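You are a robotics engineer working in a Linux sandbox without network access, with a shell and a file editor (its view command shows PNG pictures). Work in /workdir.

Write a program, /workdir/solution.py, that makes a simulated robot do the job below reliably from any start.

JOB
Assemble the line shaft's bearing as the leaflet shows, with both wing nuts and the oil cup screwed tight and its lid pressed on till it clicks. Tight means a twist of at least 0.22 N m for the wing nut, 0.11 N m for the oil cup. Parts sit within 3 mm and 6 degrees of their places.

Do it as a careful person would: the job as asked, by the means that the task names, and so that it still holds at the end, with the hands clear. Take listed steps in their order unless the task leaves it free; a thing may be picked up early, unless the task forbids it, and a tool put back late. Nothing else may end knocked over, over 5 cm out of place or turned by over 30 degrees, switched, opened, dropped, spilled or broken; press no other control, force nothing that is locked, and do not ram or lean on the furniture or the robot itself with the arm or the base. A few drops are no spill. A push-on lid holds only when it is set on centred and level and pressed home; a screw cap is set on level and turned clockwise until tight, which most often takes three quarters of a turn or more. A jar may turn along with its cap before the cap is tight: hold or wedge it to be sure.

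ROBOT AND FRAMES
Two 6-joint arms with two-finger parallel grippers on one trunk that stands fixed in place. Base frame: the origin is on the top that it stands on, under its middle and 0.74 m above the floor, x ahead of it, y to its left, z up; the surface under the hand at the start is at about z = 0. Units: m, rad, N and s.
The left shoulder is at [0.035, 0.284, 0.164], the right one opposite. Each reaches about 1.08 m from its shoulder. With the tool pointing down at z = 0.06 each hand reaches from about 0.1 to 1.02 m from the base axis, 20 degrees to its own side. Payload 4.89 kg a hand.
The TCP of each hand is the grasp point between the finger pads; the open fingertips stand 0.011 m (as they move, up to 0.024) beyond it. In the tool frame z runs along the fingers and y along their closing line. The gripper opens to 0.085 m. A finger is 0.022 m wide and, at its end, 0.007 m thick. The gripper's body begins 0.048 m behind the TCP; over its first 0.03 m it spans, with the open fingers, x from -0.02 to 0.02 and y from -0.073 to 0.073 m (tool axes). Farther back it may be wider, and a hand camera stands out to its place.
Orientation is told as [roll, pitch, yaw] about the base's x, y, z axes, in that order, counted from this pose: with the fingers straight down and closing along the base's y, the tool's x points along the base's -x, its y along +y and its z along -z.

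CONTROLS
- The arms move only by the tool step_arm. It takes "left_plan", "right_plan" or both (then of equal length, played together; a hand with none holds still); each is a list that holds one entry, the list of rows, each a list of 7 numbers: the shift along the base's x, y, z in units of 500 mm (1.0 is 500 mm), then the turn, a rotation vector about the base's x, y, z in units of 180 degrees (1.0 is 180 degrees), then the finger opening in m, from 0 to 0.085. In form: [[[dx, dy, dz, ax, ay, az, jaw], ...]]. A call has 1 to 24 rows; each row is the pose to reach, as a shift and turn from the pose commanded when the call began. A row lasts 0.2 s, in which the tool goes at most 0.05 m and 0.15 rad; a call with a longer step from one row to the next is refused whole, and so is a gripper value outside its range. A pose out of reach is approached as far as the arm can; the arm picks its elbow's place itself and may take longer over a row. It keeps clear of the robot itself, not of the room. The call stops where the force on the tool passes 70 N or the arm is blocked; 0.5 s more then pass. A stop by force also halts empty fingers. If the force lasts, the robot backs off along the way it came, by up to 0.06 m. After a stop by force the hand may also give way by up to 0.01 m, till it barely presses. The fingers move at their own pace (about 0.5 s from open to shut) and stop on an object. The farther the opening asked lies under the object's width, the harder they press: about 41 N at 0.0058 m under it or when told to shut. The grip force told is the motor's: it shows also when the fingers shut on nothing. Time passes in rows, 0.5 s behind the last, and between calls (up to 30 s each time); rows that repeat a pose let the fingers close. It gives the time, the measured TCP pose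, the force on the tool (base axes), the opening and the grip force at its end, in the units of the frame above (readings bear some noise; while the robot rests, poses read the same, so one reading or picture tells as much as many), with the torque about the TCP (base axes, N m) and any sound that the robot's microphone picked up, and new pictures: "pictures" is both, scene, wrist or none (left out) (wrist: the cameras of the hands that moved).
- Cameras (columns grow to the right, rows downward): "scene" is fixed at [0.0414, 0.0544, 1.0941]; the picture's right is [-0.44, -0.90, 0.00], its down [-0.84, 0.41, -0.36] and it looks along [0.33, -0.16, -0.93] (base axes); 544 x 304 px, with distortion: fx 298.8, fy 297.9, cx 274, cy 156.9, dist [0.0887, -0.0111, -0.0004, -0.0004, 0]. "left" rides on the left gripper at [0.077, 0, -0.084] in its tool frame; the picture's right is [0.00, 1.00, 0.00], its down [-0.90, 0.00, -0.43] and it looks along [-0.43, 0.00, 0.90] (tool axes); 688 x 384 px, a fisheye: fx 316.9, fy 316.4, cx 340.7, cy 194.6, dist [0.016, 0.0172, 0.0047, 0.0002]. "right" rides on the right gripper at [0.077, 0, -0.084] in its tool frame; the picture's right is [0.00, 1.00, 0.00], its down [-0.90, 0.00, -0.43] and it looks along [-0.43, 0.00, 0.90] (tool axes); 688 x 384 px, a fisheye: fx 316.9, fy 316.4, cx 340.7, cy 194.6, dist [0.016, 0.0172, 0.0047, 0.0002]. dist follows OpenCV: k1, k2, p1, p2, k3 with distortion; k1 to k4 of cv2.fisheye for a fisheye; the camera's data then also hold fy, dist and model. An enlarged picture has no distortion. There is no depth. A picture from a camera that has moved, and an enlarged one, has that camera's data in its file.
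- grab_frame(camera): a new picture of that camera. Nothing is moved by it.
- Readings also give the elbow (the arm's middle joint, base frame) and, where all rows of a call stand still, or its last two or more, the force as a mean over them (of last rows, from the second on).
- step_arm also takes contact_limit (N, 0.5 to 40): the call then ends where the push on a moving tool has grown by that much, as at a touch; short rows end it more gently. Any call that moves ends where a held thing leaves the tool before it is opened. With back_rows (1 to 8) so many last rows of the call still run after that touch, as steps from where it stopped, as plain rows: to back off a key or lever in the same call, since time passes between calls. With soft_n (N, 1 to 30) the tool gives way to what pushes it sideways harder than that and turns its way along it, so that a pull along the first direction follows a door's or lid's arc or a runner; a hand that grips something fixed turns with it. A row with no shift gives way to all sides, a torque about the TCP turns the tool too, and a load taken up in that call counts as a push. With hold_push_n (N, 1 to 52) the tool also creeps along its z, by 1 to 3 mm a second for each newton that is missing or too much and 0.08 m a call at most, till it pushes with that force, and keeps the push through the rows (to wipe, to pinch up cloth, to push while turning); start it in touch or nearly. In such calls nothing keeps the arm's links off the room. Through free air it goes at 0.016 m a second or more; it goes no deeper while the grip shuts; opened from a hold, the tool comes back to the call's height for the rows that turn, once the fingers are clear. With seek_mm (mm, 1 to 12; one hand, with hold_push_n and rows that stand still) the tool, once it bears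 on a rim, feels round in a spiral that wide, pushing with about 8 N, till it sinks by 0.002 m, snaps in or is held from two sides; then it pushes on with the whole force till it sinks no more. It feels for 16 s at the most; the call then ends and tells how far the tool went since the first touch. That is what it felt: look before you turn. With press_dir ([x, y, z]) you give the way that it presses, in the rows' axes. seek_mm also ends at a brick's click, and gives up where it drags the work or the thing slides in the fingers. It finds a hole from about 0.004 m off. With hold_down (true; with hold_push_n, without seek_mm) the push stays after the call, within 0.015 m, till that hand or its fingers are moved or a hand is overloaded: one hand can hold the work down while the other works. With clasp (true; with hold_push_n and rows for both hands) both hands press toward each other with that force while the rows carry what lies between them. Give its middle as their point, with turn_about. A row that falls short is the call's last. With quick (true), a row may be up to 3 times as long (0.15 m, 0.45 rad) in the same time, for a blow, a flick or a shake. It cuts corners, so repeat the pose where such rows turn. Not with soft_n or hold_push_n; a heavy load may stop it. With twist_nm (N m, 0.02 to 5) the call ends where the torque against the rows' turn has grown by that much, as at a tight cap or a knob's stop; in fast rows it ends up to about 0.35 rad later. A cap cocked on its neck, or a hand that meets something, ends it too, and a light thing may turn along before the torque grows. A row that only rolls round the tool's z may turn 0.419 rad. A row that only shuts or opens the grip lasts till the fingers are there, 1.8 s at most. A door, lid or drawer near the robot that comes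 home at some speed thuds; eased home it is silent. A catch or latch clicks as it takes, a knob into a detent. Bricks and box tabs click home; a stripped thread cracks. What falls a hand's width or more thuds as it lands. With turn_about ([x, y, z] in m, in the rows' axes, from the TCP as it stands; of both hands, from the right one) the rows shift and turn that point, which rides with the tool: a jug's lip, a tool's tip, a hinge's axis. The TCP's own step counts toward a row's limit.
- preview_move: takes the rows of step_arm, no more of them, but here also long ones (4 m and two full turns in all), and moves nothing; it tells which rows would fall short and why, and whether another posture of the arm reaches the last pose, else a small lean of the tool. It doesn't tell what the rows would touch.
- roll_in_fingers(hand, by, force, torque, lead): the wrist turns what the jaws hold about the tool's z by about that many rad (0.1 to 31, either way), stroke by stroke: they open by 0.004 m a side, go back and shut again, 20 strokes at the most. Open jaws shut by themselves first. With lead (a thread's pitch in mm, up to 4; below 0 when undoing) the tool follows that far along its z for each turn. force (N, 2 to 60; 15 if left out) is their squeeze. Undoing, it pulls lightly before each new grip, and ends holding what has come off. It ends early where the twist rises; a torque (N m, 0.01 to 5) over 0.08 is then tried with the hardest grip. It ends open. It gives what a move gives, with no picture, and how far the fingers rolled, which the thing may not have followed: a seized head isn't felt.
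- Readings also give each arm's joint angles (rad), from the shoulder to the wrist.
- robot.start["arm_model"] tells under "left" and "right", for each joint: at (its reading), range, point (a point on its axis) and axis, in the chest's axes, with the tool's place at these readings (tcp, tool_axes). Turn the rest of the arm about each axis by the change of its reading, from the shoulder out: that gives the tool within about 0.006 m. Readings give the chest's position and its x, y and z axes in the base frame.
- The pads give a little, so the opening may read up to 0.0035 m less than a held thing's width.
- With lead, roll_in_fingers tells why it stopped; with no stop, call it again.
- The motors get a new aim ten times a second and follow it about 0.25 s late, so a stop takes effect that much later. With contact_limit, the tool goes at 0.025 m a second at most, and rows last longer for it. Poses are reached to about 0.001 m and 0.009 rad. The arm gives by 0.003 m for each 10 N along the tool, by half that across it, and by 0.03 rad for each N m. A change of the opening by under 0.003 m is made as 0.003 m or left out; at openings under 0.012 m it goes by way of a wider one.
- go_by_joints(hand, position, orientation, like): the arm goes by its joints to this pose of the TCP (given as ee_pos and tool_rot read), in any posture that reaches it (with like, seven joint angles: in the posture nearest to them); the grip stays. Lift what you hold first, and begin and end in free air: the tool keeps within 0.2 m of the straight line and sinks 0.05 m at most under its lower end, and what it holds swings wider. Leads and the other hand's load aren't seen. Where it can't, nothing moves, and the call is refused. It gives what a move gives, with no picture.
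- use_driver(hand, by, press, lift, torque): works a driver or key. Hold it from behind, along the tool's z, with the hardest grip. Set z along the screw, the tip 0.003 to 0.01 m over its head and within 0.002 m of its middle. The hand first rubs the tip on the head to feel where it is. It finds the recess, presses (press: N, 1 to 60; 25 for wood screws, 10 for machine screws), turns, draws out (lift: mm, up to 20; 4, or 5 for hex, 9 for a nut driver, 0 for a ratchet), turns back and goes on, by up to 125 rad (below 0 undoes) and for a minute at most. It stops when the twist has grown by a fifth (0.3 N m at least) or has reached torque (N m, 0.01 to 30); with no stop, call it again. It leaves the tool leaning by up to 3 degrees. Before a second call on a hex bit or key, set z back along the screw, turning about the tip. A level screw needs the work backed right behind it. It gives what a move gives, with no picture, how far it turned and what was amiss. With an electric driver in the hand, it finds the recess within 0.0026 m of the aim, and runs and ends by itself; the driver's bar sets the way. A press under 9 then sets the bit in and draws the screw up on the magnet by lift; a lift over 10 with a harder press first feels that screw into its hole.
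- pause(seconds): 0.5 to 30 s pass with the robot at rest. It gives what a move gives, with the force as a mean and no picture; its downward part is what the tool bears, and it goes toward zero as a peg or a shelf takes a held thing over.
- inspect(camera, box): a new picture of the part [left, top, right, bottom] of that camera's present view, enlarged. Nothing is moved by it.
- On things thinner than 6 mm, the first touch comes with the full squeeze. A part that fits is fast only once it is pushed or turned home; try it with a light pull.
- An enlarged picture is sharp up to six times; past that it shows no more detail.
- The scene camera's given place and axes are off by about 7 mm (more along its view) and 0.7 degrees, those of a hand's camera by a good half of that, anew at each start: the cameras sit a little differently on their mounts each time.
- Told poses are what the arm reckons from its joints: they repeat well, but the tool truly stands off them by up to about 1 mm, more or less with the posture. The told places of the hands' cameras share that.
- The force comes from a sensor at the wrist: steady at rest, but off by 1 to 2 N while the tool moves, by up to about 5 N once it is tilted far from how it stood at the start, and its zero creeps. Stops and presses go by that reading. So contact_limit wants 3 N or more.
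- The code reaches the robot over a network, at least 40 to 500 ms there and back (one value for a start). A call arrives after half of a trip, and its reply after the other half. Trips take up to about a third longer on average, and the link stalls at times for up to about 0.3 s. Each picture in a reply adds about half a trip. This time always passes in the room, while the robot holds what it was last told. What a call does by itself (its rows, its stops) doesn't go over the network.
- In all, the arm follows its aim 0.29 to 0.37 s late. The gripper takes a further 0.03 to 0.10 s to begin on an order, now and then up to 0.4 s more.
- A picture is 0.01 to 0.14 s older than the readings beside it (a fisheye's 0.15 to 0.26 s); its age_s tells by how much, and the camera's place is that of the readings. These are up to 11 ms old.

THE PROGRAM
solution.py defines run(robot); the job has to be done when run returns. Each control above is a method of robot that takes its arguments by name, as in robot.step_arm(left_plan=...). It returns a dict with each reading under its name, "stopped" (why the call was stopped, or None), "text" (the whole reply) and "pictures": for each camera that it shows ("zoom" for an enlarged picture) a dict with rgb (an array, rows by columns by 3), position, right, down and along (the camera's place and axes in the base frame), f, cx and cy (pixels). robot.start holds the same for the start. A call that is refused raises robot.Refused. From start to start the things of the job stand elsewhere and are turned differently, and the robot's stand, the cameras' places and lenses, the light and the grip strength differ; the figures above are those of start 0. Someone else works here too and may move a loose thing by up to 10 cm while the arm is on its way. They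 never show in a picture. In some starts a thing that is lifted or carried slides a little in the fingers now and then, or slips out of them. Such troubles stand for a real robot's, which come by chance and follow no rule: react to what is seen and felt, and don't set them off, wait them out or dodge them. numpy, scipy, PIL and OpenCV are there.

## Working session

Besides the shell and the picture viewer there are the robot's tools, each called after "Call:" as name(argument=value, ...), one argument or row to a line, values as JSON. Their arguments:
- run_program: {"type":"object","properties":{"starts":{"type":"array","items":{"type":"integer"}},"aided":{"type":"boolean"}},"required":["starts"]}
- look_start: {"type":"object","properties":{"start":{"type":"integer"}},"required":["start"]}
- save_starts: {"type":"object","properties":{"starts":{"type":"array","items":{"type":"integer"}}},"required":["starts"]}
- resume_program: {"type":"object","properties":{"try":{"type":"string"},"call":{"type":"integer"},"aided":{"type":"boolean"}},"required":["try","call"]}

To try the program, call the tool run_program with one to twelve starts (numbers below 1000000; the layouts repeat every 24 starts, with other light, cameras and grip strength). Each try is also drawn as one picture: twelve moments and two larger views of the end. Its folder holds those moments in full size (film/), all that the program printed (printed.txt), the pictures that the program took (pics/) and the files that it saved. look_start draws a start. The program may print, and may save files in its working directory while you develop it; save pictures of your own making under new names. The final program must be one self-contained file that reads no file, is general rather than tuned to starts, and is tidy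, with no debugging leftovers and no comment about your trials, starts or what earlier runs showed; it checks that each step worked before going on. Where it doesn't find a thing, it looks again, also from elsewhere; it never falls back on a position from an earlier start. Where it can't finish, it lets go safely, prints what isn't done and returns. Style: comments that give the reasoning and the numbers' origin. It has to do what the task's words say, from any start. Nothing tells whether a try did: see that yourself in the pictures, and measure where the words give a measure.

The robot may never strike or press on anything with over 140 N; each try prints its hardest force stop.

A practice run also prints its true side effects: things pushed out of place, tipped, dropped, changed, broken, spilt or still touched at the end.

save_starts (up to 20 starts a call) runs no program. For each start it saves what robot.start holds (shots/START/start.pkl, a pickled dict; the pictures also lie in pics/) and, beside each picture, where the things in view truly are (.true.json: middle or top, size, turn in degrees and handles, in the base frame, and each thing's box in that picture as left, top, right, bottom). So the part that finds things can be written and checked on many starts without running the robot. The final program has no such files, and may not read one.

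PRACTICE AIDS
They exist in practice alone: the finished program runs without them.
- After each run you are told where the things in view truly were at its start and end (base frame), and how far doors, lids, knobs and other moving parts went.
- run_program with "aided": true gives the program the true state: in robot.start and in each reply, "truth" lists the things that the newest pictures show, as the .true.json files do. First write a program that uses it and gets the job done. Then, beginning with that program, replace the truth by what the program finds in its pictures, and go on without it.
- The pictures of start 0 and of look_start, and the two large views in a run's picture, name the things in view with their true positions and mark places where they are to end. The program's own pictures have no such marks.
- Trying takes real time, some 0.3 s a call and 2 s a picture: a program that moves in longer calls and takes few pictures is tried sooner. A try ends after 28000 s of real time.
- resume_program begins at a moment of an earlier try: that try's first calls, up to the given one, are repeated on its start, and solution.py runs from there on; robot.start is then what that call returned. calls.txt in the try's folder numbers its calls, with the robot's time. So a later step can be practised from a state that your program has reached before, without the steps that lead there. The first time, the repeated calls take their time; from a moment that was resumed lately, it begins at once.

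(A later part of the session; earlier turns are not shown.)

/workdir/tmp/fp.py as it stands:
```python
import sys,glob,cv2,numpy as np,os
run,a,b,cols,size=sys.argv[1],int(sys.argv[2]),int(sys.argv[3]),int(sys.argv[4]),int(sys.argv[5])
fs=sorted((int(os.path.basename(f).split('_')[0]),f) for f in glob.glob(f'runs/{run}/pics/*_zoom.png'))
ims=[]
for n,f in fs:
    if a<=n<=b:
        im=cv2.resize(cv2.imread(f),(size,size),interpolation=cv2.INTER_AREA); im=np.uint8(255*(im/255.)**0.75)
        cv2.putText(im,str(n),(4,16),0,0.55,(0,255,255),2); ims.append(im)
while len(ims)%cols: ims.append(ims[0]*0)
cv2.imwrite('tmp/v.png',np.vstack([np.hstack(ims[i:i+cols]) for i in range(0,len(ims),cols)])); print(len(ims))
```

Call:
run_program(
  starts=[208,209,210,211,212],
  aided=false,
)

```text
start 208: the program ran to its end; ended at 2224 s after 1089 calls; force stops 0; side effects: none; picture: runs/039_start208/film.png
truly, at the start (base frame, m): bearing pedestal middle [0.309, 0.07, 0.05], turned -59.0 degrees; half brass middle [0.42, 0.462, 0.013], turned 70.0 degrees; half brass middle [0.365, 0.337, 0.023], turned 90.0 degrees; collared shaft middle [0.236, 0.303, 0.024], turned -59.0 degrees; boxwood spacer middle [0.257, 0.416, 0.016], turned -127.0 degrees; boxwood spacer middle [0.25, 0.344, 0.016], turned 16.0 degrees; iron yoke middle [0.241, -0.134, 0.028], turned 157.0 degrees; wing nut middle [0.425, -0.141, 0.017], turned 123.0 degrees; wing nut middle [0.342, -0.284, 0.017], turned 150.0 degrees; oil cup middle [0.217, -0.217, 0.014], turned 173.0 degrees; oil cup lid middle [0.44, -0.303, 0.013], turned -24.0 degrees; bearing leaflet middle [0.572, 0.006, 0.133], turned -92.0 degrees; left bearing board middle [0.33, 0.335, 0.015],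 turned -90.0 degrees; right bearing board middle [0.333, -0.219, 0.01], turned -95.0 degrees
truly, at the end (base frame, m): bearing pedestal middle [0.309, 0.07, 0.05], turned -59.0 degrees; half brass middle [0.309, 0.07, 0.053], turned -59.0 degrees; half brass middle [0.309, 0.07, 0.078], turned 121.0 degrees; collared shaft middle [0.309, 0.071, 0.065], turned 121.0 degrees; boxwood spacer middle [0.279, 0.121, 0.072], turned -153.0 degrees; boxwood spacer middle [0.34, 0.02, 0.072], turned -30.0 degrees; iron yoke middle [0.309, 0.07, 0.097], turned 121.0 degrees; wing nut middle [0.278, 0.121, 0.102], turned -114.0 degrees; wing nut middle [0.34, 0.019, 0.102], turned 62.0 degrees; oil cup middle [0.309, 0.07, 0.13], turned 1.0 degrees; oil cup lid middle [0.309, 0.07, 0.155], turned -106.0 degrees; new carrot seed tin middle [0.42, -0.68, 0.141], turned -74.0 degrees; stone dish middle [0.23, -0.7, 0.146], turned -14.0 degrees; left bearing board middle [0.33, 0.335, 0.015], turned -90.0 degrees; right bearing board middle [0.333, -0.219, 0.01], turned -95.0 degrees
truly, parts that move: cabbage seed drawer slides from 0 (shut) to 195 (open) mm: 0 at the start, 0 to 0 on the way, 0 at the end
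lower half brass: in place
shaft: in place
upper half brass: the brass has slipped out
upper half brass: the brass is not where it was
upper half brass: the brass has slipped out
upper half brass: in place
first spacer: in place
second spacer: in place
yoke: in place
first wing nut: tightened with 0.36 N m
second wing nut: tightened with 0.36 N m
oil cup: the cup has slipped out
oil cup: the cup is not where it was
oil cup: tightened with 0.38 N m
lid: clicked home
The bearing is assembled.

start 209: the program ran to its end; ended at 1753 s after 888 calls; force stops 0; side effects: none; picture: runs/039_start209/film.png
truly, at the start (base frame, m): bearing pedestal middle [0.317, 0.027, 0.05], turned 174.0 degrees; half brass middle [0.339, 0.426, 0.023], turned 65.0 degrees; half brass middle [0.365, 0.337, 0.023], turned 90.0 degrees; collared shaft middle [0.367, 0.213, 0.023], turned 139.0 degrees; boxwood spacer middle [0.451, 0.383, 0.006], turned -58.0 degrees; boxwood spacer middle [0.216, 0.339, 0.012], turned 92.0 degrees; iron yoke middle [0.219, -0.323, 0.027], turned -31.0 degrees; wing nut middle [0.356, -0.15, 0.017], turned -131.0 degrees; wing nut middle [0.436, -0.139, 0.011], turned 121.0 degrees; oil cup middle [0.372, -0.32, 0.025], turned -127.0 degrees; oil cup lid middle [0.414, -0.245, 0.022], turned -104.0 degrees; bearing leaflet middle [0.572, 0.036, 0.133], turned -92.0 degrees; left bearing board middle [0.33, 0.335, 0.015], turned -90.0 degrees; right bearing board middle [0.336, -0.241, 0.01], turned -83.0 degrees
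truly, at the end (base frame, m): bearing pedestal middle [0.317, 0.028, 0.05], turned 174.0 degrees; half brass middle [0.317, 0.027, 0.053], turned -6.0 degrees; half brass middle [0.317, 0.028, 0.078], turned -6.0 degrees; collared shaft middle [0.317, 0.027, 0.065], turned 174.0 degrees; boxwood spacer middle [0.376, 0.021, 0.072], turned -139.0 degrees; boxwood spacer middle [0.258, 0.035, 0.072], turned 24.0 degrees; iron yoke middle [0.317, 0.027, 0.097], turned -7.0 degrees; wing nut middle [0.377, 0.021, 0.102], turned -118.0 degrees; wing nut middle [0.257, 0.034, 0.102], turned 62.0 degrees; oil cup middle [0.317, 0.027, 0.13], turned -10.0 degrees; oil cup lid middle [0.318, 0.028, 0.156], turned 58.0 degrees; new carrot seed tin middle [0.42, -0.68, 0.141], turned -74.0 degrees; stone dish middle [0.23, -0.7, 0.146], turned -14.0 degrees; left bearing board middle [0.33, 0.335, 0.015], turned -90.0 degrees; right bearing board middle [0.336, -0.241, 0.01], turned -83.0 degrees; cabbage seed drawer middle [0.372, -0.735, -0.037], slid to 0.0 (shut 0.0, open 0.195)
truly, parts that move: cabbage seed drawer slides from 0 (shut) to 195 (open) mm: 0 at the start, 0 to 0 on the way, 0 at the end
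lower half brass: in place
shaft: in place
upper half brass: in place
first spacer: in place
second spacer: in place
yoke: in place
first wing nut: tightened with 0.37 N m
second wing nut: tightened with 0.36 N m
oil cup: tightened with 0.27 N m
lid: clicked home
The bearing is assembled.

start 210: the program ran to its end; ended at 1940 s after 991 calls; force stops 0; side effects: none; picture: runs/039_start210/film.png
truly, at the start (base frame, m): bearing pedestal middle [0.295, 0.068, 0.05], turned 39.0 degrees; half brass middle [0.213, 0.452, 0.013], turned 159.0 degrees; half brass middle [0.364, 0.344, 0.023], turned 90.0 degrees; collared shaft middle [0.369, 0.281, 0.029], turned -90.0 degrees; boxwood spacer middle [0.278, 0.251, 0.016], turned -33.0 degrees; boxwood spacer middle [0.234, 0.283, 0.016], turned -72.0 degrees; iron yoke middle [0.231, -0.156, 0.028], turned -174.0 degrees; wing nut middle [0.403, -0.095, 0.01], turned -28.0 degrees; wing nut middle [0.371, -0.348, 0.009], turned -106.0 degrees; oil cup middle [0.344, -0.201, 0.025], turned -174.0 degrees; oil cup lid middle [0.284, -0.327, 0.022], turned 54.0 degrees; bearing leaflet middle [0.602, 0.041, 0.133], turned -97.0 degrees; lantern leaflet middle [0.941, 0.32, 0.133], turned 90.0 degrees; new carrot seed tin middle [0.42, -0.68, 0.141], turned -74.0 degrees; left bearing board middle [0.329, 0.342, 0.015], turned -90.0 degrees
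truly, at the end (base frame, m): bearing pedestal middle [0.295, 0.068, 0.05], turned 39.0 degrees; half brass middle [0.294, 0.069, 0.053], turned 39.0 degrees; half brass middle [0.295, 0.068, 0.078], turned -141.0 degrees; collared shaft middle [0.295, 0.068, 0.065], turned -141.0 degrees; boxwood spacer middle [0.248, 0.031, 0.072], turned -126.0 degrees; boxwood spacer middle [0.342, 0.106, 0.072], turned -127.0 degrees; iron yoke middle [0.296, 0.068, 0.097], turned 39.0 degrees; wing nut middle [0.248, 0.031, 0.102], turned 50.0 degrees; wing nut middle [0.341, 0.106, 0.102], turned 74.0 degrees; oil cup middle [0.296, 0.068, 0.13], turned 2.0 degrees; oil cup lid middle [0.296, 0.068, 0.155], turned 139.0 degrees; new carrot seed tin middle [0.42, -0.68, 0.141], turned -74.0 degrees; stone dish middle [0.23, -0.7, 0.146], turned -14.0 degrees; left bearing board middle [0.329, 0.342, 0.015], turned -90.0 degrees; right bearing board middle [0.336, -0.222, 0.01], turned -87.0 degrees
truly, parts that move: cabbage seed drawer slides from 0 (shut) to 195 (open) mm: 0 at the start, 0 to 0 on the way, 0 at the end
lower half brass: in place
shaft: the shaft has slipped out
shaft: the shaft has slipped out
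shaft: in place
upper half brass: in place
first spacer: in place
second spacer: in place
yoke: in place
first wing nut: the nut lay where it could not be taken for mounting
first wing nut: tightened with 0.36 N m
second wing nut: the nut lay where it could not be taken for mounting
second wing nut: tightened with 0.35 N m
oil cup: tightened with 0.49 N m
lid: clicked home
The bearing is assembled.

start 211: the program ran to its end; ended at 1797 s after 890 calls; force stops 0; side effects: none; picture: runs/039_start211/film.png
truly, at the start (base frame, m): bearing pedestal middle [0.261, 0.013, 0.05], turned -65.0 degrees; half brass middle [0.21, 0.414, 0.013], turned -3.0 degrees; half brass middle [0.365, 0.287, 0.023], turned 90.0 degrees; collared shaft middle [0.37, 0.224, 0.029], turned -90.0 degrees; boxwood spacer middle [0.213, 0.195, 0.006], turned -41.0 degrees; boxwood spacer middle [0.215, 0.266, 0.006], turned -124.0 degrees; iron yoke middle [0.32, -0.329, 0.03], turned 171.0 degrees; wing nut middle [0.366, -0.182, 0.017], turned 29.0 degrees; wing nut middle [0.422, -0.418, 0.007], turned -2.0 degrees; oil cup middle [0.52, -0.224, 0.015], turned -151.0 degrees; oil cup lid middle [0.351, -0.257, 0.022], turned 156.0 degrees; bearing leaflet middle [0.605, 0.013, 0.133], turned -84.0 degrees; right bearing board middle [0.344, -0.282, 0.01], turned -92.0 degrees; new carrot seed tin middle [0.42, -0.73, 0.141], turned -74.0 degrees
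truly, at the end (base frame, m): bearing pedestal middle [0.261, 0.013, 0.05], turned -65.0 degrees; half brass middle [0.261, 0.013, 0.053], turned 115.0 degrees; half brass middle [0.262, 0.013, 0.078], turned -65.0 degrees; collared shaft middle [0.261, 0.013, 0.065], turned -65.0 degrees; boxwood spacer middle [0.286, -0.041, 0.072], turned 41.0 degrees; boxwood spacer middle [0.236, 0.068, 0.072], turned -20.0 degrees; iron yoke middle [0.262, 0.013, 0.097], turned 114.0 degrees; wing nut middle [0.286, -0.041, 0.102], turned -149.0 degrees; wing nut middle [0.236, 0.068, 0.102], turned 58.0 degrees; oil cup middle [0.262, 0.013, 0.13], turned 20.0 degrees; oil cup lid middle [0.262, 0.013, 0.155], turned 148.0 degrees; new carrot seed tin middle [0.42, -0.73, 0.141], turned -74.0 degrees; stone dish middle [0.23, -0.75, 0.146], turned -14.0 degrees; left bearing board middle [0.33, 0.285, 0.015], turned -90.0 degrees; right bearing board middle [0.344, -0.282, 0.01], turned -92.0 degrees
truly, parts that move: cabbage seed drawer slides from 0 (shut) to 195 (open) mm: 0 at the start, 0 to 0 on the way, 0 at the end; tomato seed drawer slides from 0 (shut) to 195 (open) mm: 0 at the start, 0 to 0 on the way, 0 at the end
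lower half brass: in place
shaft: in place
upper half brass: in place
first spacer: in place
second spacer: in place
yoke: in place
first wing nut: tightened with 0.35 N m
second wing nut: tightened with 0.39 N m
oil cup: tightened with 0.37 N m
lid: clicked home
The bearing is assembled.

start 212: the program ran to its end; ended at 1857 s after 958 calls; force stops 0; side effects: none; picture: runs/039_start212/film.png
truly, at the start (base frame, m): bearing pedestal middle [0.253, 0.008, 0.05], turned -85.0 degrees; half brass middle [0.164, 0.203, 0.018], turned 88.0 degrees; half brass middle [0.321, 0.289, 0.023], turned 91.0 degrees; collared shaft middle [0.482, 0.38, 0.018], turned 14.0 degrees; boxwood spacer middle [0.192, 0.365, 0.016], turned 87.0 degrees; boxwood spacer middle [0.194, 0.255, 0.016], turned -177.0 degrees; iron yoke middle [0.215, -0.365, 0.03], turned 146.0 degrees; wing nut middle [0.393, -0.171, 0.011], turned 113.0 degrees; wing nut middle [0.401, -0.298, 0.007], turned 154.0 degrees; oil cup middle [0.301, -0.231, 0.025], turned -30.0 degrees; oil cup lid middle [0.235, -0.206, 0.022], turned -50.0 degrees; bearing leaflet middle [0.525, -0.02, 0.133], turned -94.0 degrees; left bearing board middle [0.286, 0.286, 0.015], turned -89.0 degrees; lantern leaflet middle [0.891, 0.27, 0.133], turned 90.0 degrees
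truly, at the end (base frame, m): bearing pedestal middle [0.253, 0.008, 0.05], turned -86.0 degrees; half brass middle [0.253, 0.008, 0.053], turned 94.0 degrees; half brass middle [0.253, 0.008, 0.078], turned 95.0 degrees; collared shaft middle [0.253, 0.008, 0.065], turned -86.0 degrees; boxwood spacer middle [0.248, 0.068, 0.072], turned -117.0 degrees; boxwood spacer middle [0.258, -0.052, 0.072], turned -10.0 degrees; iron yoke middle [0.254, 0.008, 0.097], turned 94.0 degrees; wing nut middle [0.248, 0.068, 0.102], turned -119.0 degrees; wing nut middle [0.258, -0.052, 0.102], turned -131.0 degrees; oil cup middle [0.254, 0.008, 0.13], turned -11.0 degrees; oil cup lid middle [0.254, 0.008, 0.155], turned -8.0 degrees; new carrot seed tin middle [0.37, -0.73, 0.141], turned -74.0 degrees; stone dish middle [0.18, -0.75, 0.146], turned -14.0 degrees; left bearing board middle [0.286, 0.286, 0.015], turned -89.0 degrees; right bearing board middle [0.28, -0.265, 0.01], turned -90.0 degrees
truly, parts that move: cabbage seed drawer slides from 0 (shut) to 195 (open) mm: 0 at the start, 0 to 0 on the way, 0 at the end
lower half brass: in place
shaft: the shaft has moved
shaft: the shaft is not where it was
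shaft: in place
upper half brass: in place
first spacer: in place
second spacer: in place
yoke: in place
first wing nut: the nut has slipped out
first wing nut: tightened with 0.36 N m
second wing nut: tightened with 0.34 N m
oil cup: tightened with 0.54 N m
lid: clicked home
The bearing is assembled.
```

```bash
cd /workdir; cmp solution.py runs/039_start208/solution.py && echo "same file as run 039"; n=$(ls runs/039_start209/pics | grep zoom.png | cut -d_ -f1 | sort -n | tail -2 | head -1); python tmp/fp.py 039_start209 $((10#$n)) 9999 2 560
```

```text
same file as run 039
2
```

Call:
run_program(
  starts=[213,214,215,216,219],
  aided=false,
)

```text
start 213: the program ran to its end; ended at 1688 s after 890 calls; force stops 0; side effects: none; picture: runs/040_start213/film.png
truly, at the start (base frame, m): bearing pedestal middle [0.303, -0.055, 0.05], turned 34.0 degrees; half brass middle [0.387, 0.366, 0.016], turned 94.0 degrees; half brass middle [0.365, 0.237, 0.023], turned 90.0 degrees; collared shaft middle [0.257, 0.342, 0.023], turned -164.0 degrees; boxwood spacer middle [0.436, 0.276, 0.013], turned -71.0 degrees; boxwood spacer middle [0.371, 0.106, 0.006], turned -174.0 degrees; iron yoke middle [0.219, -0.23, 0.028], turned 2.0 degrees; wing nut middle [0.273, -0.407, 0.017], turned -167.0 degrees; wing nut middle [0.407, -0.422, 0.016], turned 38.0 degrees; oil cup middle [0.429, -0.242, 0.025], turned 99.0 degrees; oil cup lid middle [0.27, -0.319, 0.022], turned -8.0 degrees; bearing leaflet middle [0.575, -0.141, 0.133], turned -90.0 degrees; left bearing board middle [0.33, 0.235, 0.015], turned -90.0 degrees
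truly, at the end (base frame, m): bearing pedestal middle [0.303, -0.055, 0.05], turned 34.0 degrees; half brass middle [0.303, -0.055, 0.053], turned -146.0 degrees; half brass middle [0.303, -0.055, 0.078], turned 34.0 degrees; collared shaft middle [0.303, -0.055, 0.065], turned -146.0 degrees; boxwood spacer middle [0.352, -0.022, 0.072], turned -119.0 degrees; boxwood spacer middle [0.252, -0.088, 0.072], turned -146.0 degrees; iron yoke middle [0.303, -0.055, 0.097], turned 34.0 degrees; wing nut middle [0.253, -0.089, 0.102], turned -137.0 degrees; wing nut middle [0.353, -0.021, 0.102], turned 59.0 degrees; oil cup middle [0.303, -0.055, 0.13], turned -15.0 degrees; oil cup lid middle [0.303, -0.055, 0.155], turned 0.0 degrees; new carrot seed tin middle [0.42, -0.78, 0.141], turned -74.0 degrees; stone dish middle [0.23, -0.8, 0.146], turned -14.0 degrees; right bearing board middle [0.33, -0.315, 0.01], turned -90.0 degrees; left bearing board middle [0.33, 0.235, 0.015], turned -90.0 degrees
truly, parts that move: cabbage seed drawer slides from 0 (shut) to 195 (open) mm: 0 at the start, 0 to 0 on the way, 0 at the end
lower half brass: in place
shaft: in place
upper half brass: in place
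first spacer: in place
second spacer: in place
yoke: in place
first wing nut: tightened with 0.38 N m
second wing nut: tightened with 0.41 N m
oil cup: tightened with 0.27 N m
lid: clicked home
The bearing is assembled.

start 214: the program ran to its end; ended at 2233 s after 1043 calls; force stops 0; side effects: none; picture: runs/040_start214/film.png
truly, at the start (base frame, m): bearing pedestal middle [0.237, -0.086, 0.05], turned 172.0 degrees; half brass middle [0.397, 0.28, 0.018], turned 18.0 degrees; half brass middle [0.362, 0.175, 0.023], turned 81.0 degrees; collared shaft middle [0.209, 0.112, 0.023], turned 38.0 degrees; boxwood spacer middle [0.342, 0.12, 0.016], turned -90.0 degrees; boxwood spacer middle [0.241, 0.261, 0.016], turned 42.0 degrees; iron yoke middle [0.212, -0.33, 0.026], turned 72.0 degrees; wing nut middle [0.346, -0.462, 0.007], turned -67.0 degrees; wing nut middle [0.341, -0.396, 0.017], turned 90.0 degrees; oil cup middle [0.44, -0.462, 0.014], turned 18.0 degrees; oil cup lid middle [0.291, -0.346, 0.022], turned 21.0 degrees; stone dish middle [0.23, -0.85, 0.146], turned -14.0 degrees; new carrot seed tin middle [0.42, -0.83, 0.141], turned -74.0 degrees; bearing leaflet middle [0.577, -0.017, 0.133], turned -86.0 degrees; cabbage seed drawer middle [0.372, -0.885, -0.037], slid to 0.0 (shut 0.0, open 0.195); left bearing board middle [0.327, 0.179, 0.015], turned -99.0 degrees
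truly, at the end (base frame, m): bearing pedestal middle [0.237, -0.085, 0.05], turned 172.0 degrees; half brass middle [0.237, -0.085, 0.053], turned 172.0 degrees; half brass middle [0.237, -0.085, 0.078], turned -8.0 degrees; collared shaft middle [0.237, -0.086, 0.065], turned 172.0 degrees; boxwood spacer middle [0.297, -0.094, 0.072], turned 37.0 degrees; boxwood spacer middle [0.178, -0.077, 0.072], turned 3.0 degrees; iron yoke middle [0.237, -0.085, 0.097], turned -8.0 degrees; wing nut middle [0.178, -0.077, 0.102], turned 25.0 degrees; wing nut middle [0.296, -0.094, 0.102], turned -132.0 degrees; oil cup middle [0.237, -0.085, 0.13], turned -50.0 degrees; oil cup lid middle [0.237, -0.085, 0.155], turned 36.0 degrees; right bearing board middle [0.332, -0.325, 0.01], turned -99.0 degrees; new carrot seed tin middle [0.42, -0.83, 0.141], turned -74.0 degrees; stone dish middle [0.23, -0.85, 0.146], turned -14.0 degrees
truly, parts that move: cabbage seed drawer slides from 0 (shut) to 195 (open) mm: 0 at the start, 0 to 0 on the way, 0 at the end
lower half brass: in place
shaft: in place
upper half brass: in place
first spacer: in place
second spacer: in place
yoke: the yoke is not where it was
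yoke: in place
first wing nut: tightened with 0.38 N m
second wing nut: the nut has slipped out
second wing nut: the nut has slipped out
second wing nut: the fingers did not shut on the nut as they should
second wing nut: tightened with 0.37 N m
oil cup: tightened with 0.46 N m
lid: clicked home
The bearing is assembled.

start 215: the program ran to its end; ended at 2001 s after 1060 calls; force stops 0; side effects: none; picture: runs/040_start215/film.png
truly, at the start (base frame, m): bearing pedestal middle [0.24, -0.049, 0.05], turned -137.0 degrees; half brass middle [0.444, 0.354, 0.013], turned 30.0 degrees; half brass middle [0.366, 0.242, 0.023], turned 90.0 degrees; collared shaft middle [0.371, 0.178, 0.029], turned -90.0 degrees; boxwood spacer middle [0.21, 0.362, 0.006], turned -176.0 degrees; boxwood spacer middle [0.281, 0.162, 0.016], turned -61.0 degrees; iron yoke middle [0.308, -0.384, 0.03], turned 94.0 degrees; wing nut middle [0.422, -0.246, 0.017], turned 35.0 degrees; wing nut middle [0.348, -0.271, 0.017], turned -103.0 degrees; oil cup middle [0.407, -0.413, 0.025], turned 133.0 degrees; oil cup lid middle [0.224, -0.362, 0.015], turned -45.0 degrees; bearing leaflet middle [0.567, 0.059, 0.133], turned -93.0 degrees; new carrot seed tin middle [0.42, -0.78, 0.141], turned -74.0 degrees; right bearing board middle [0.337, -0.309, 0.01], turned -90.0 degrees; left bearing board middle [0.331, 0.24, 0.015], turned -90.0 degrees
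truly, at the end (base frame, m): bearing pedestal middle [0.24, -0.048, 0.05], turned -137.0 degrees; half brass middle [0.239, -0.048, 0.053], turned 43.0 degrees; half brass middle [0.239, -0.048, 0.078], turned -137.0 degrees; collared shaft middle [0.239, -0.048, 0.065], turned 43.0 degrees; boxwood spacer middle [0.283, -0.007, 0.072], turned 148.0 degrees; boxwood spacer middle [0.196, -0.089, 0.072], turned -106.0 degrees; iron yoke middle [0.239, -0.049, 0.097], turned -137.0 degrees; wing nut middle [0.196, -0.09, 0.102], turned -171.0 degrees; wing nut middle [0.283, -0.007, 0.102], turned 54.0 degrees; oil cup middle [0.239, -0.049, 0.13], turned -17.0 degrees; oil cup lid middle [0.239, -0.049, 0.155], turned -7.0 degrees; new carrot seed tin middle [0.42, -0.78, 0.141], turned -74.0 degrees; stone dish middle [0.23, -0.8, 0.146], turned -14.0 degrees; right bearing board middle [0.337, -0.309, 0.01], turned -90.0 degrees; left bearing board middle [0.331, 0.241, 0.015], turned -91.0 degrees
truly, parts that move: cabbage seed drawer slides from 0 (shut) to 195 (open) mm: 0 at the start, 0 to 0 on the way, 0 at the end
lower half brass: in place
shaft: in place
upper half brass: the brass has slipped out
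upper half brass: the brass is not where it was
upper half brass: the brass lay where it could not be taken for mounting
upper half brass: in place
first spacer: in place
second spacer: in place
yoke: in place
first wing nut: the nut has slipped out
first wing nut: tightened with 0.36 N m
second wing nut: tightened with 0.35 N m
oil cup: tightened with 0.60 N m
lid: clicked home
The bearing is assembled.

start 216: the program ran to its end; ended at 1807 s after 963 calls; force stops 0; side effects: none; picture: runs/040_start216/film.png
truly, at the start (base frame, m): bearing pedestal middle [0.287, 0.049, 0.05], turned -165.0 degrees; half brass middle [0.205, 0.323, 0.013], turned 172.0 degrees; half brass middle [0.362, 0.288, 0.023], turned 81.0 degrees; collared shaft middle [0.342, 0.15, 0.019], turned 103.0 degrees; boxwood spacer middle [0.42, 0.197, 0.013], turned 55.0 degrees; boxwood spacer middle [0.431, 0.323, 0.016], turned -121.0 degrees; iron yoke middle [0.321, -0.396, 0.026], turned -178.0 degrees; wing nut middle [0.318, -0.195, 0.017], turned 79.0 degrees; wing nut middle [0.209, -0.2, 0.007], turned -112.0 degrees; oil cup middle [0.211, -0.274, 0.014], turned 154.0 degrees; oil cup lid middle [0.317, -0.251, 0.022], turned 163.0 degrees; bearing leaflet middle [0.569, 0.021, 0.133], turned -92.0 degrees; right bearing board middle [0.334, -0.272, 0.01], turned -88.0 degrees; left bearing board middle [0.327, 0.291, 0.015], turned -99.0 degrees
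truly, at the end (base frame, m): bearing pedestal middle [0.287, 0.049, 0.05], turned -165.0 degrees; half brass middle [0.287, 0.049, 0.053], turned -165.0 degrees; half brass middle [0.287, 0.049, 0.078], turned 15.0 degrees; collared shaft middle [0.287, 0.049, 0.065], turned 15.0 degrees; boxwood spacer middle [0.229, 0.033, 0.072], turned -30.0 degrees; boxwood spacer middle [0.345, 0.065, 0.072], turned -40.0 degrees; iron yoke middle [0.287, 0.049, 0.097], turned -165.0 degrees; wing nut middle [0.345, 0.065, 0.102], turned 71.0 degrees; wing nut middle [0.229, 0.034, 0.102], turned 49.0 degrees; oil cup middle [0.287, 0.049, 0.13], turned -34.0 degrees; oil cup lid middle [0.287, 0.049, 0.155], turned -63.0 degrees; new carrot seed tin middle [0.42, -0.73, 0.141], turned -74.0 degrees; stone dish middle [0.23, -0.75, 0.146], turned -14.0 degrees; left bearing board middle [0.327, 0.292, 0.015], turned -98.0 degrees; right bearing board middle [0.334, -0.272, 0.01], turned -88.0 degrees
truly, parts that move: cabbage seed drawer slides from 0 (shut) to 195 (open) mm: 0 at the start, 0 to 0 on the way, 0 at the end; tomato seed drawer slides from 0 (shut) to 195 (open) mm: 0 at the start, 0 to 0 on the way, 0 at the end
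lower half brass: the brass has moved
lower half brass: the brass is not where it was
lower half brass: in place
shaft: the shaft has slipped out
shaft: in place
upper half brass: in place
first spacer: in place
second spacer: in place
yoke: in place
first wing nut: tightened with 0.35 N m
second wing nut: tightened with 0.35 N m
oil cup: tightened with 0.30 N m
lid: clicked home
The bearing is assembled.

start 219: the program ran to its end; ended at 2184 s after 1102 calls; force stops 0; side effects: none; picture: runs/040_start219/film.png
truly, at the start (base frame, m): bearing pedestal middle [0.238, 0.049, 0.05], turned 171.0 degrees; half brass middle [0.252, 0.235, 0.023], turned -130.0 degrees; half brass middle [0.365, 0.337, 0.023], turned 90.0 degrees; collared shaft middle [0.441, 0.446, 0.018], turned 12.0 degrees; boxwood spacer middle [0.253, 0.359, 0.016], turned -153.0 degrees; boxwood spacer middle [0.211, 0.443, 0.006], turned 23.0 degrees; iron yoke middle [0.214, -0.112, 0.027], turned -151.0 degrees; wing nut middle [0.357, -0.224, 0.017], turned -109.0 degrees; wing nut middle [0.419, -0.093, 0.017], turned 123.0 degrees; oil cup middle [0.324, -0.309, 0.014], turned -169.0 degrees; oil cup lid middle [0.443, -0.223, 0.012], turned 21.0 degrees; bearing leaflet middle [0.607, 0.075, 0.133], turned -85.0 degrees; right bearing board middle [0.329, -0.178, 0.01], turned -95.0 degrees; left bearing board middle [0.33, 0.335, 0.015], turned -90.0 degrees; lantern leaflet middle [0.941, 0.32, 0.133], turned 90.0 degrees
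truly, at the end (base frame, m): bearing pedestal middle [0.238, 0.05, 0.05], turned 171.0 degrees; half brass middle [0.238, 0.049, 0.053], turned -9.0 degrees; half brass middle [0.238, 0.05, 0.078], turned -9.0 degrees; collared shaft middle [0.238, 0.049, 0.065], turned -9.0 degrees; boxwood spacer middle [0.179, 0.059, 0.072], turned 157.0 degrees; boxwood spacer middle [0.297, 0.04, 0.072], turned -40.0 degrees; iron yoke middle [0.238, 0.05, 0.097], turned 170.0 degrees; wing nut middle [0.297, 0.04, 0.102], turned 59.0 degrees; wing nut middle [0.179, 0.059, 0.102], turned -133.0 degrees; oil cup middle [0.238, 0.05, 0.13], turned 33.0 degrees; oil cup lid middle [0.238, 0.05, 0.155], turned -78.0 degrees; new carrot seed tin middle [0.42, -0.68, 0.141], turned -74.0 degrees; stone dish middle [0.23, -0.7, 0.146], turned -14.0 degrees; left bearing board middle [0.33, 0.335, 0.015], turned -90.0 degrees
truly, parts that move: cabbage seed drawer slides from 0 (shut) to 195 (open) mm: 0 at the start, 0 to 0 on the way, 0 at the end
lower half brass: the fingers did not shut on the brass as they should
lower half brass: the fingers did not shut on the brass as they should
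lower half brass: the fingers did not shut on the brass as they should
lower half brass: the brass is not where it was
lower half brass: the brass is not where it was
lower half brass: in place
shaft: in place
upper half brass: in place
first spacer: in place
second spacer: in place
yoke: in place
first wing nut: the nut lay where it could not be taken for mounting
first wing nut: tightened with 0.36 N m
second wing nut: tightened with 0.36 N m
oil cup: tightened with 0.61 N m
lid: clicked home
The bearing is assembled.
```

```bash
cd /workdir; for d in runs/039_* runs/040_*; do cmp -s solution.py $d/solution.py && s=same || s=DIFFERENT; echo "$d $s slips=$(grep -c 'slipped out' $d/printed.txt) missed_grips=$(grep -c 'did not shut' $d/printed.txt) $(grep -o '[0-9.]* N m' $d/printed.txt | tr '\n' ' ')"; done; grep -c "truth\|open(\|pickle" solution.py
```

```text
runs/039_start208 same slips=3 missed_grips=0 0.36 N m 0.36 N m 0.38 N m 
runs/039_start209 same slips=0 missed_grips=0 0.37 N m 0.36 N m 0.27 N m 
runs/039_start210 same slips=2 missed_grips=0 0.36 N m 0.35 N m 0.49 N m 
runs/039_start211 same slips=0 missed_grips=0 0.35 N m 0.39 N m 0.37 N m 
runs/039_start212 same slips=1 missed_grips=0 0.36 N m 0.34 N m 0.54 N m 
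runs/040_start213 same slips=0 missed_grips=0 0.38 N m 0.41 N m 0.27 N m 
runs/040_start214 same slips=2 missed_grips=1 0.38 N m 0.37 N m 0.46 N m 
runs/040_start215 same slips=2 missed_grips=0 0.36 N m 0.35 N m 0.60 N m 
runs/040_start216 same slips=1 missed_grips=0 0.35 N m 0.35 N m 0.30 N m 
runs/040_start219 same slips=0 missed_grips=3 0.36 N m 0.36 N m 0.61 N m 
0
```

View /workdir/tmp/v.png

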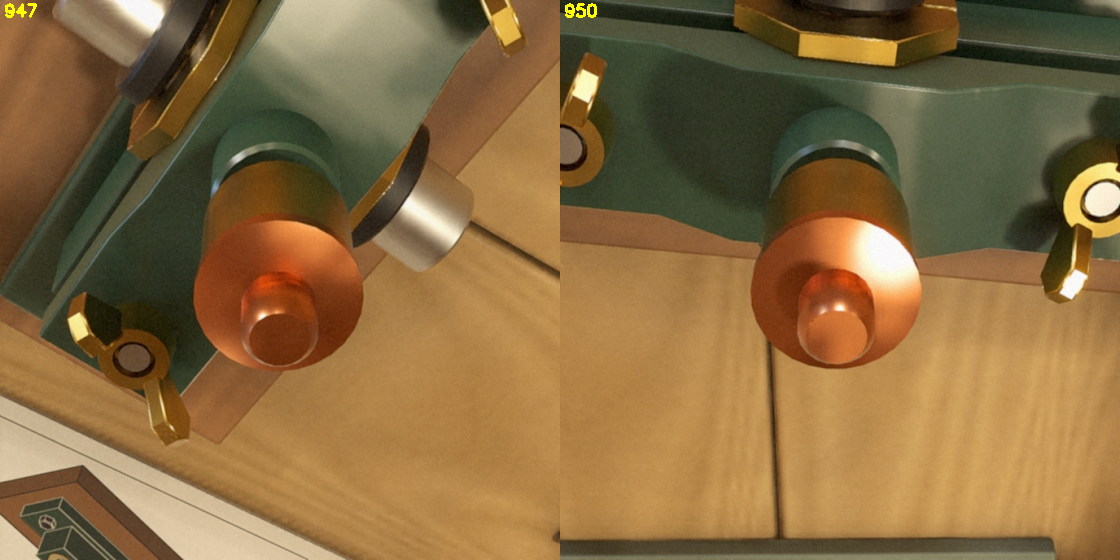

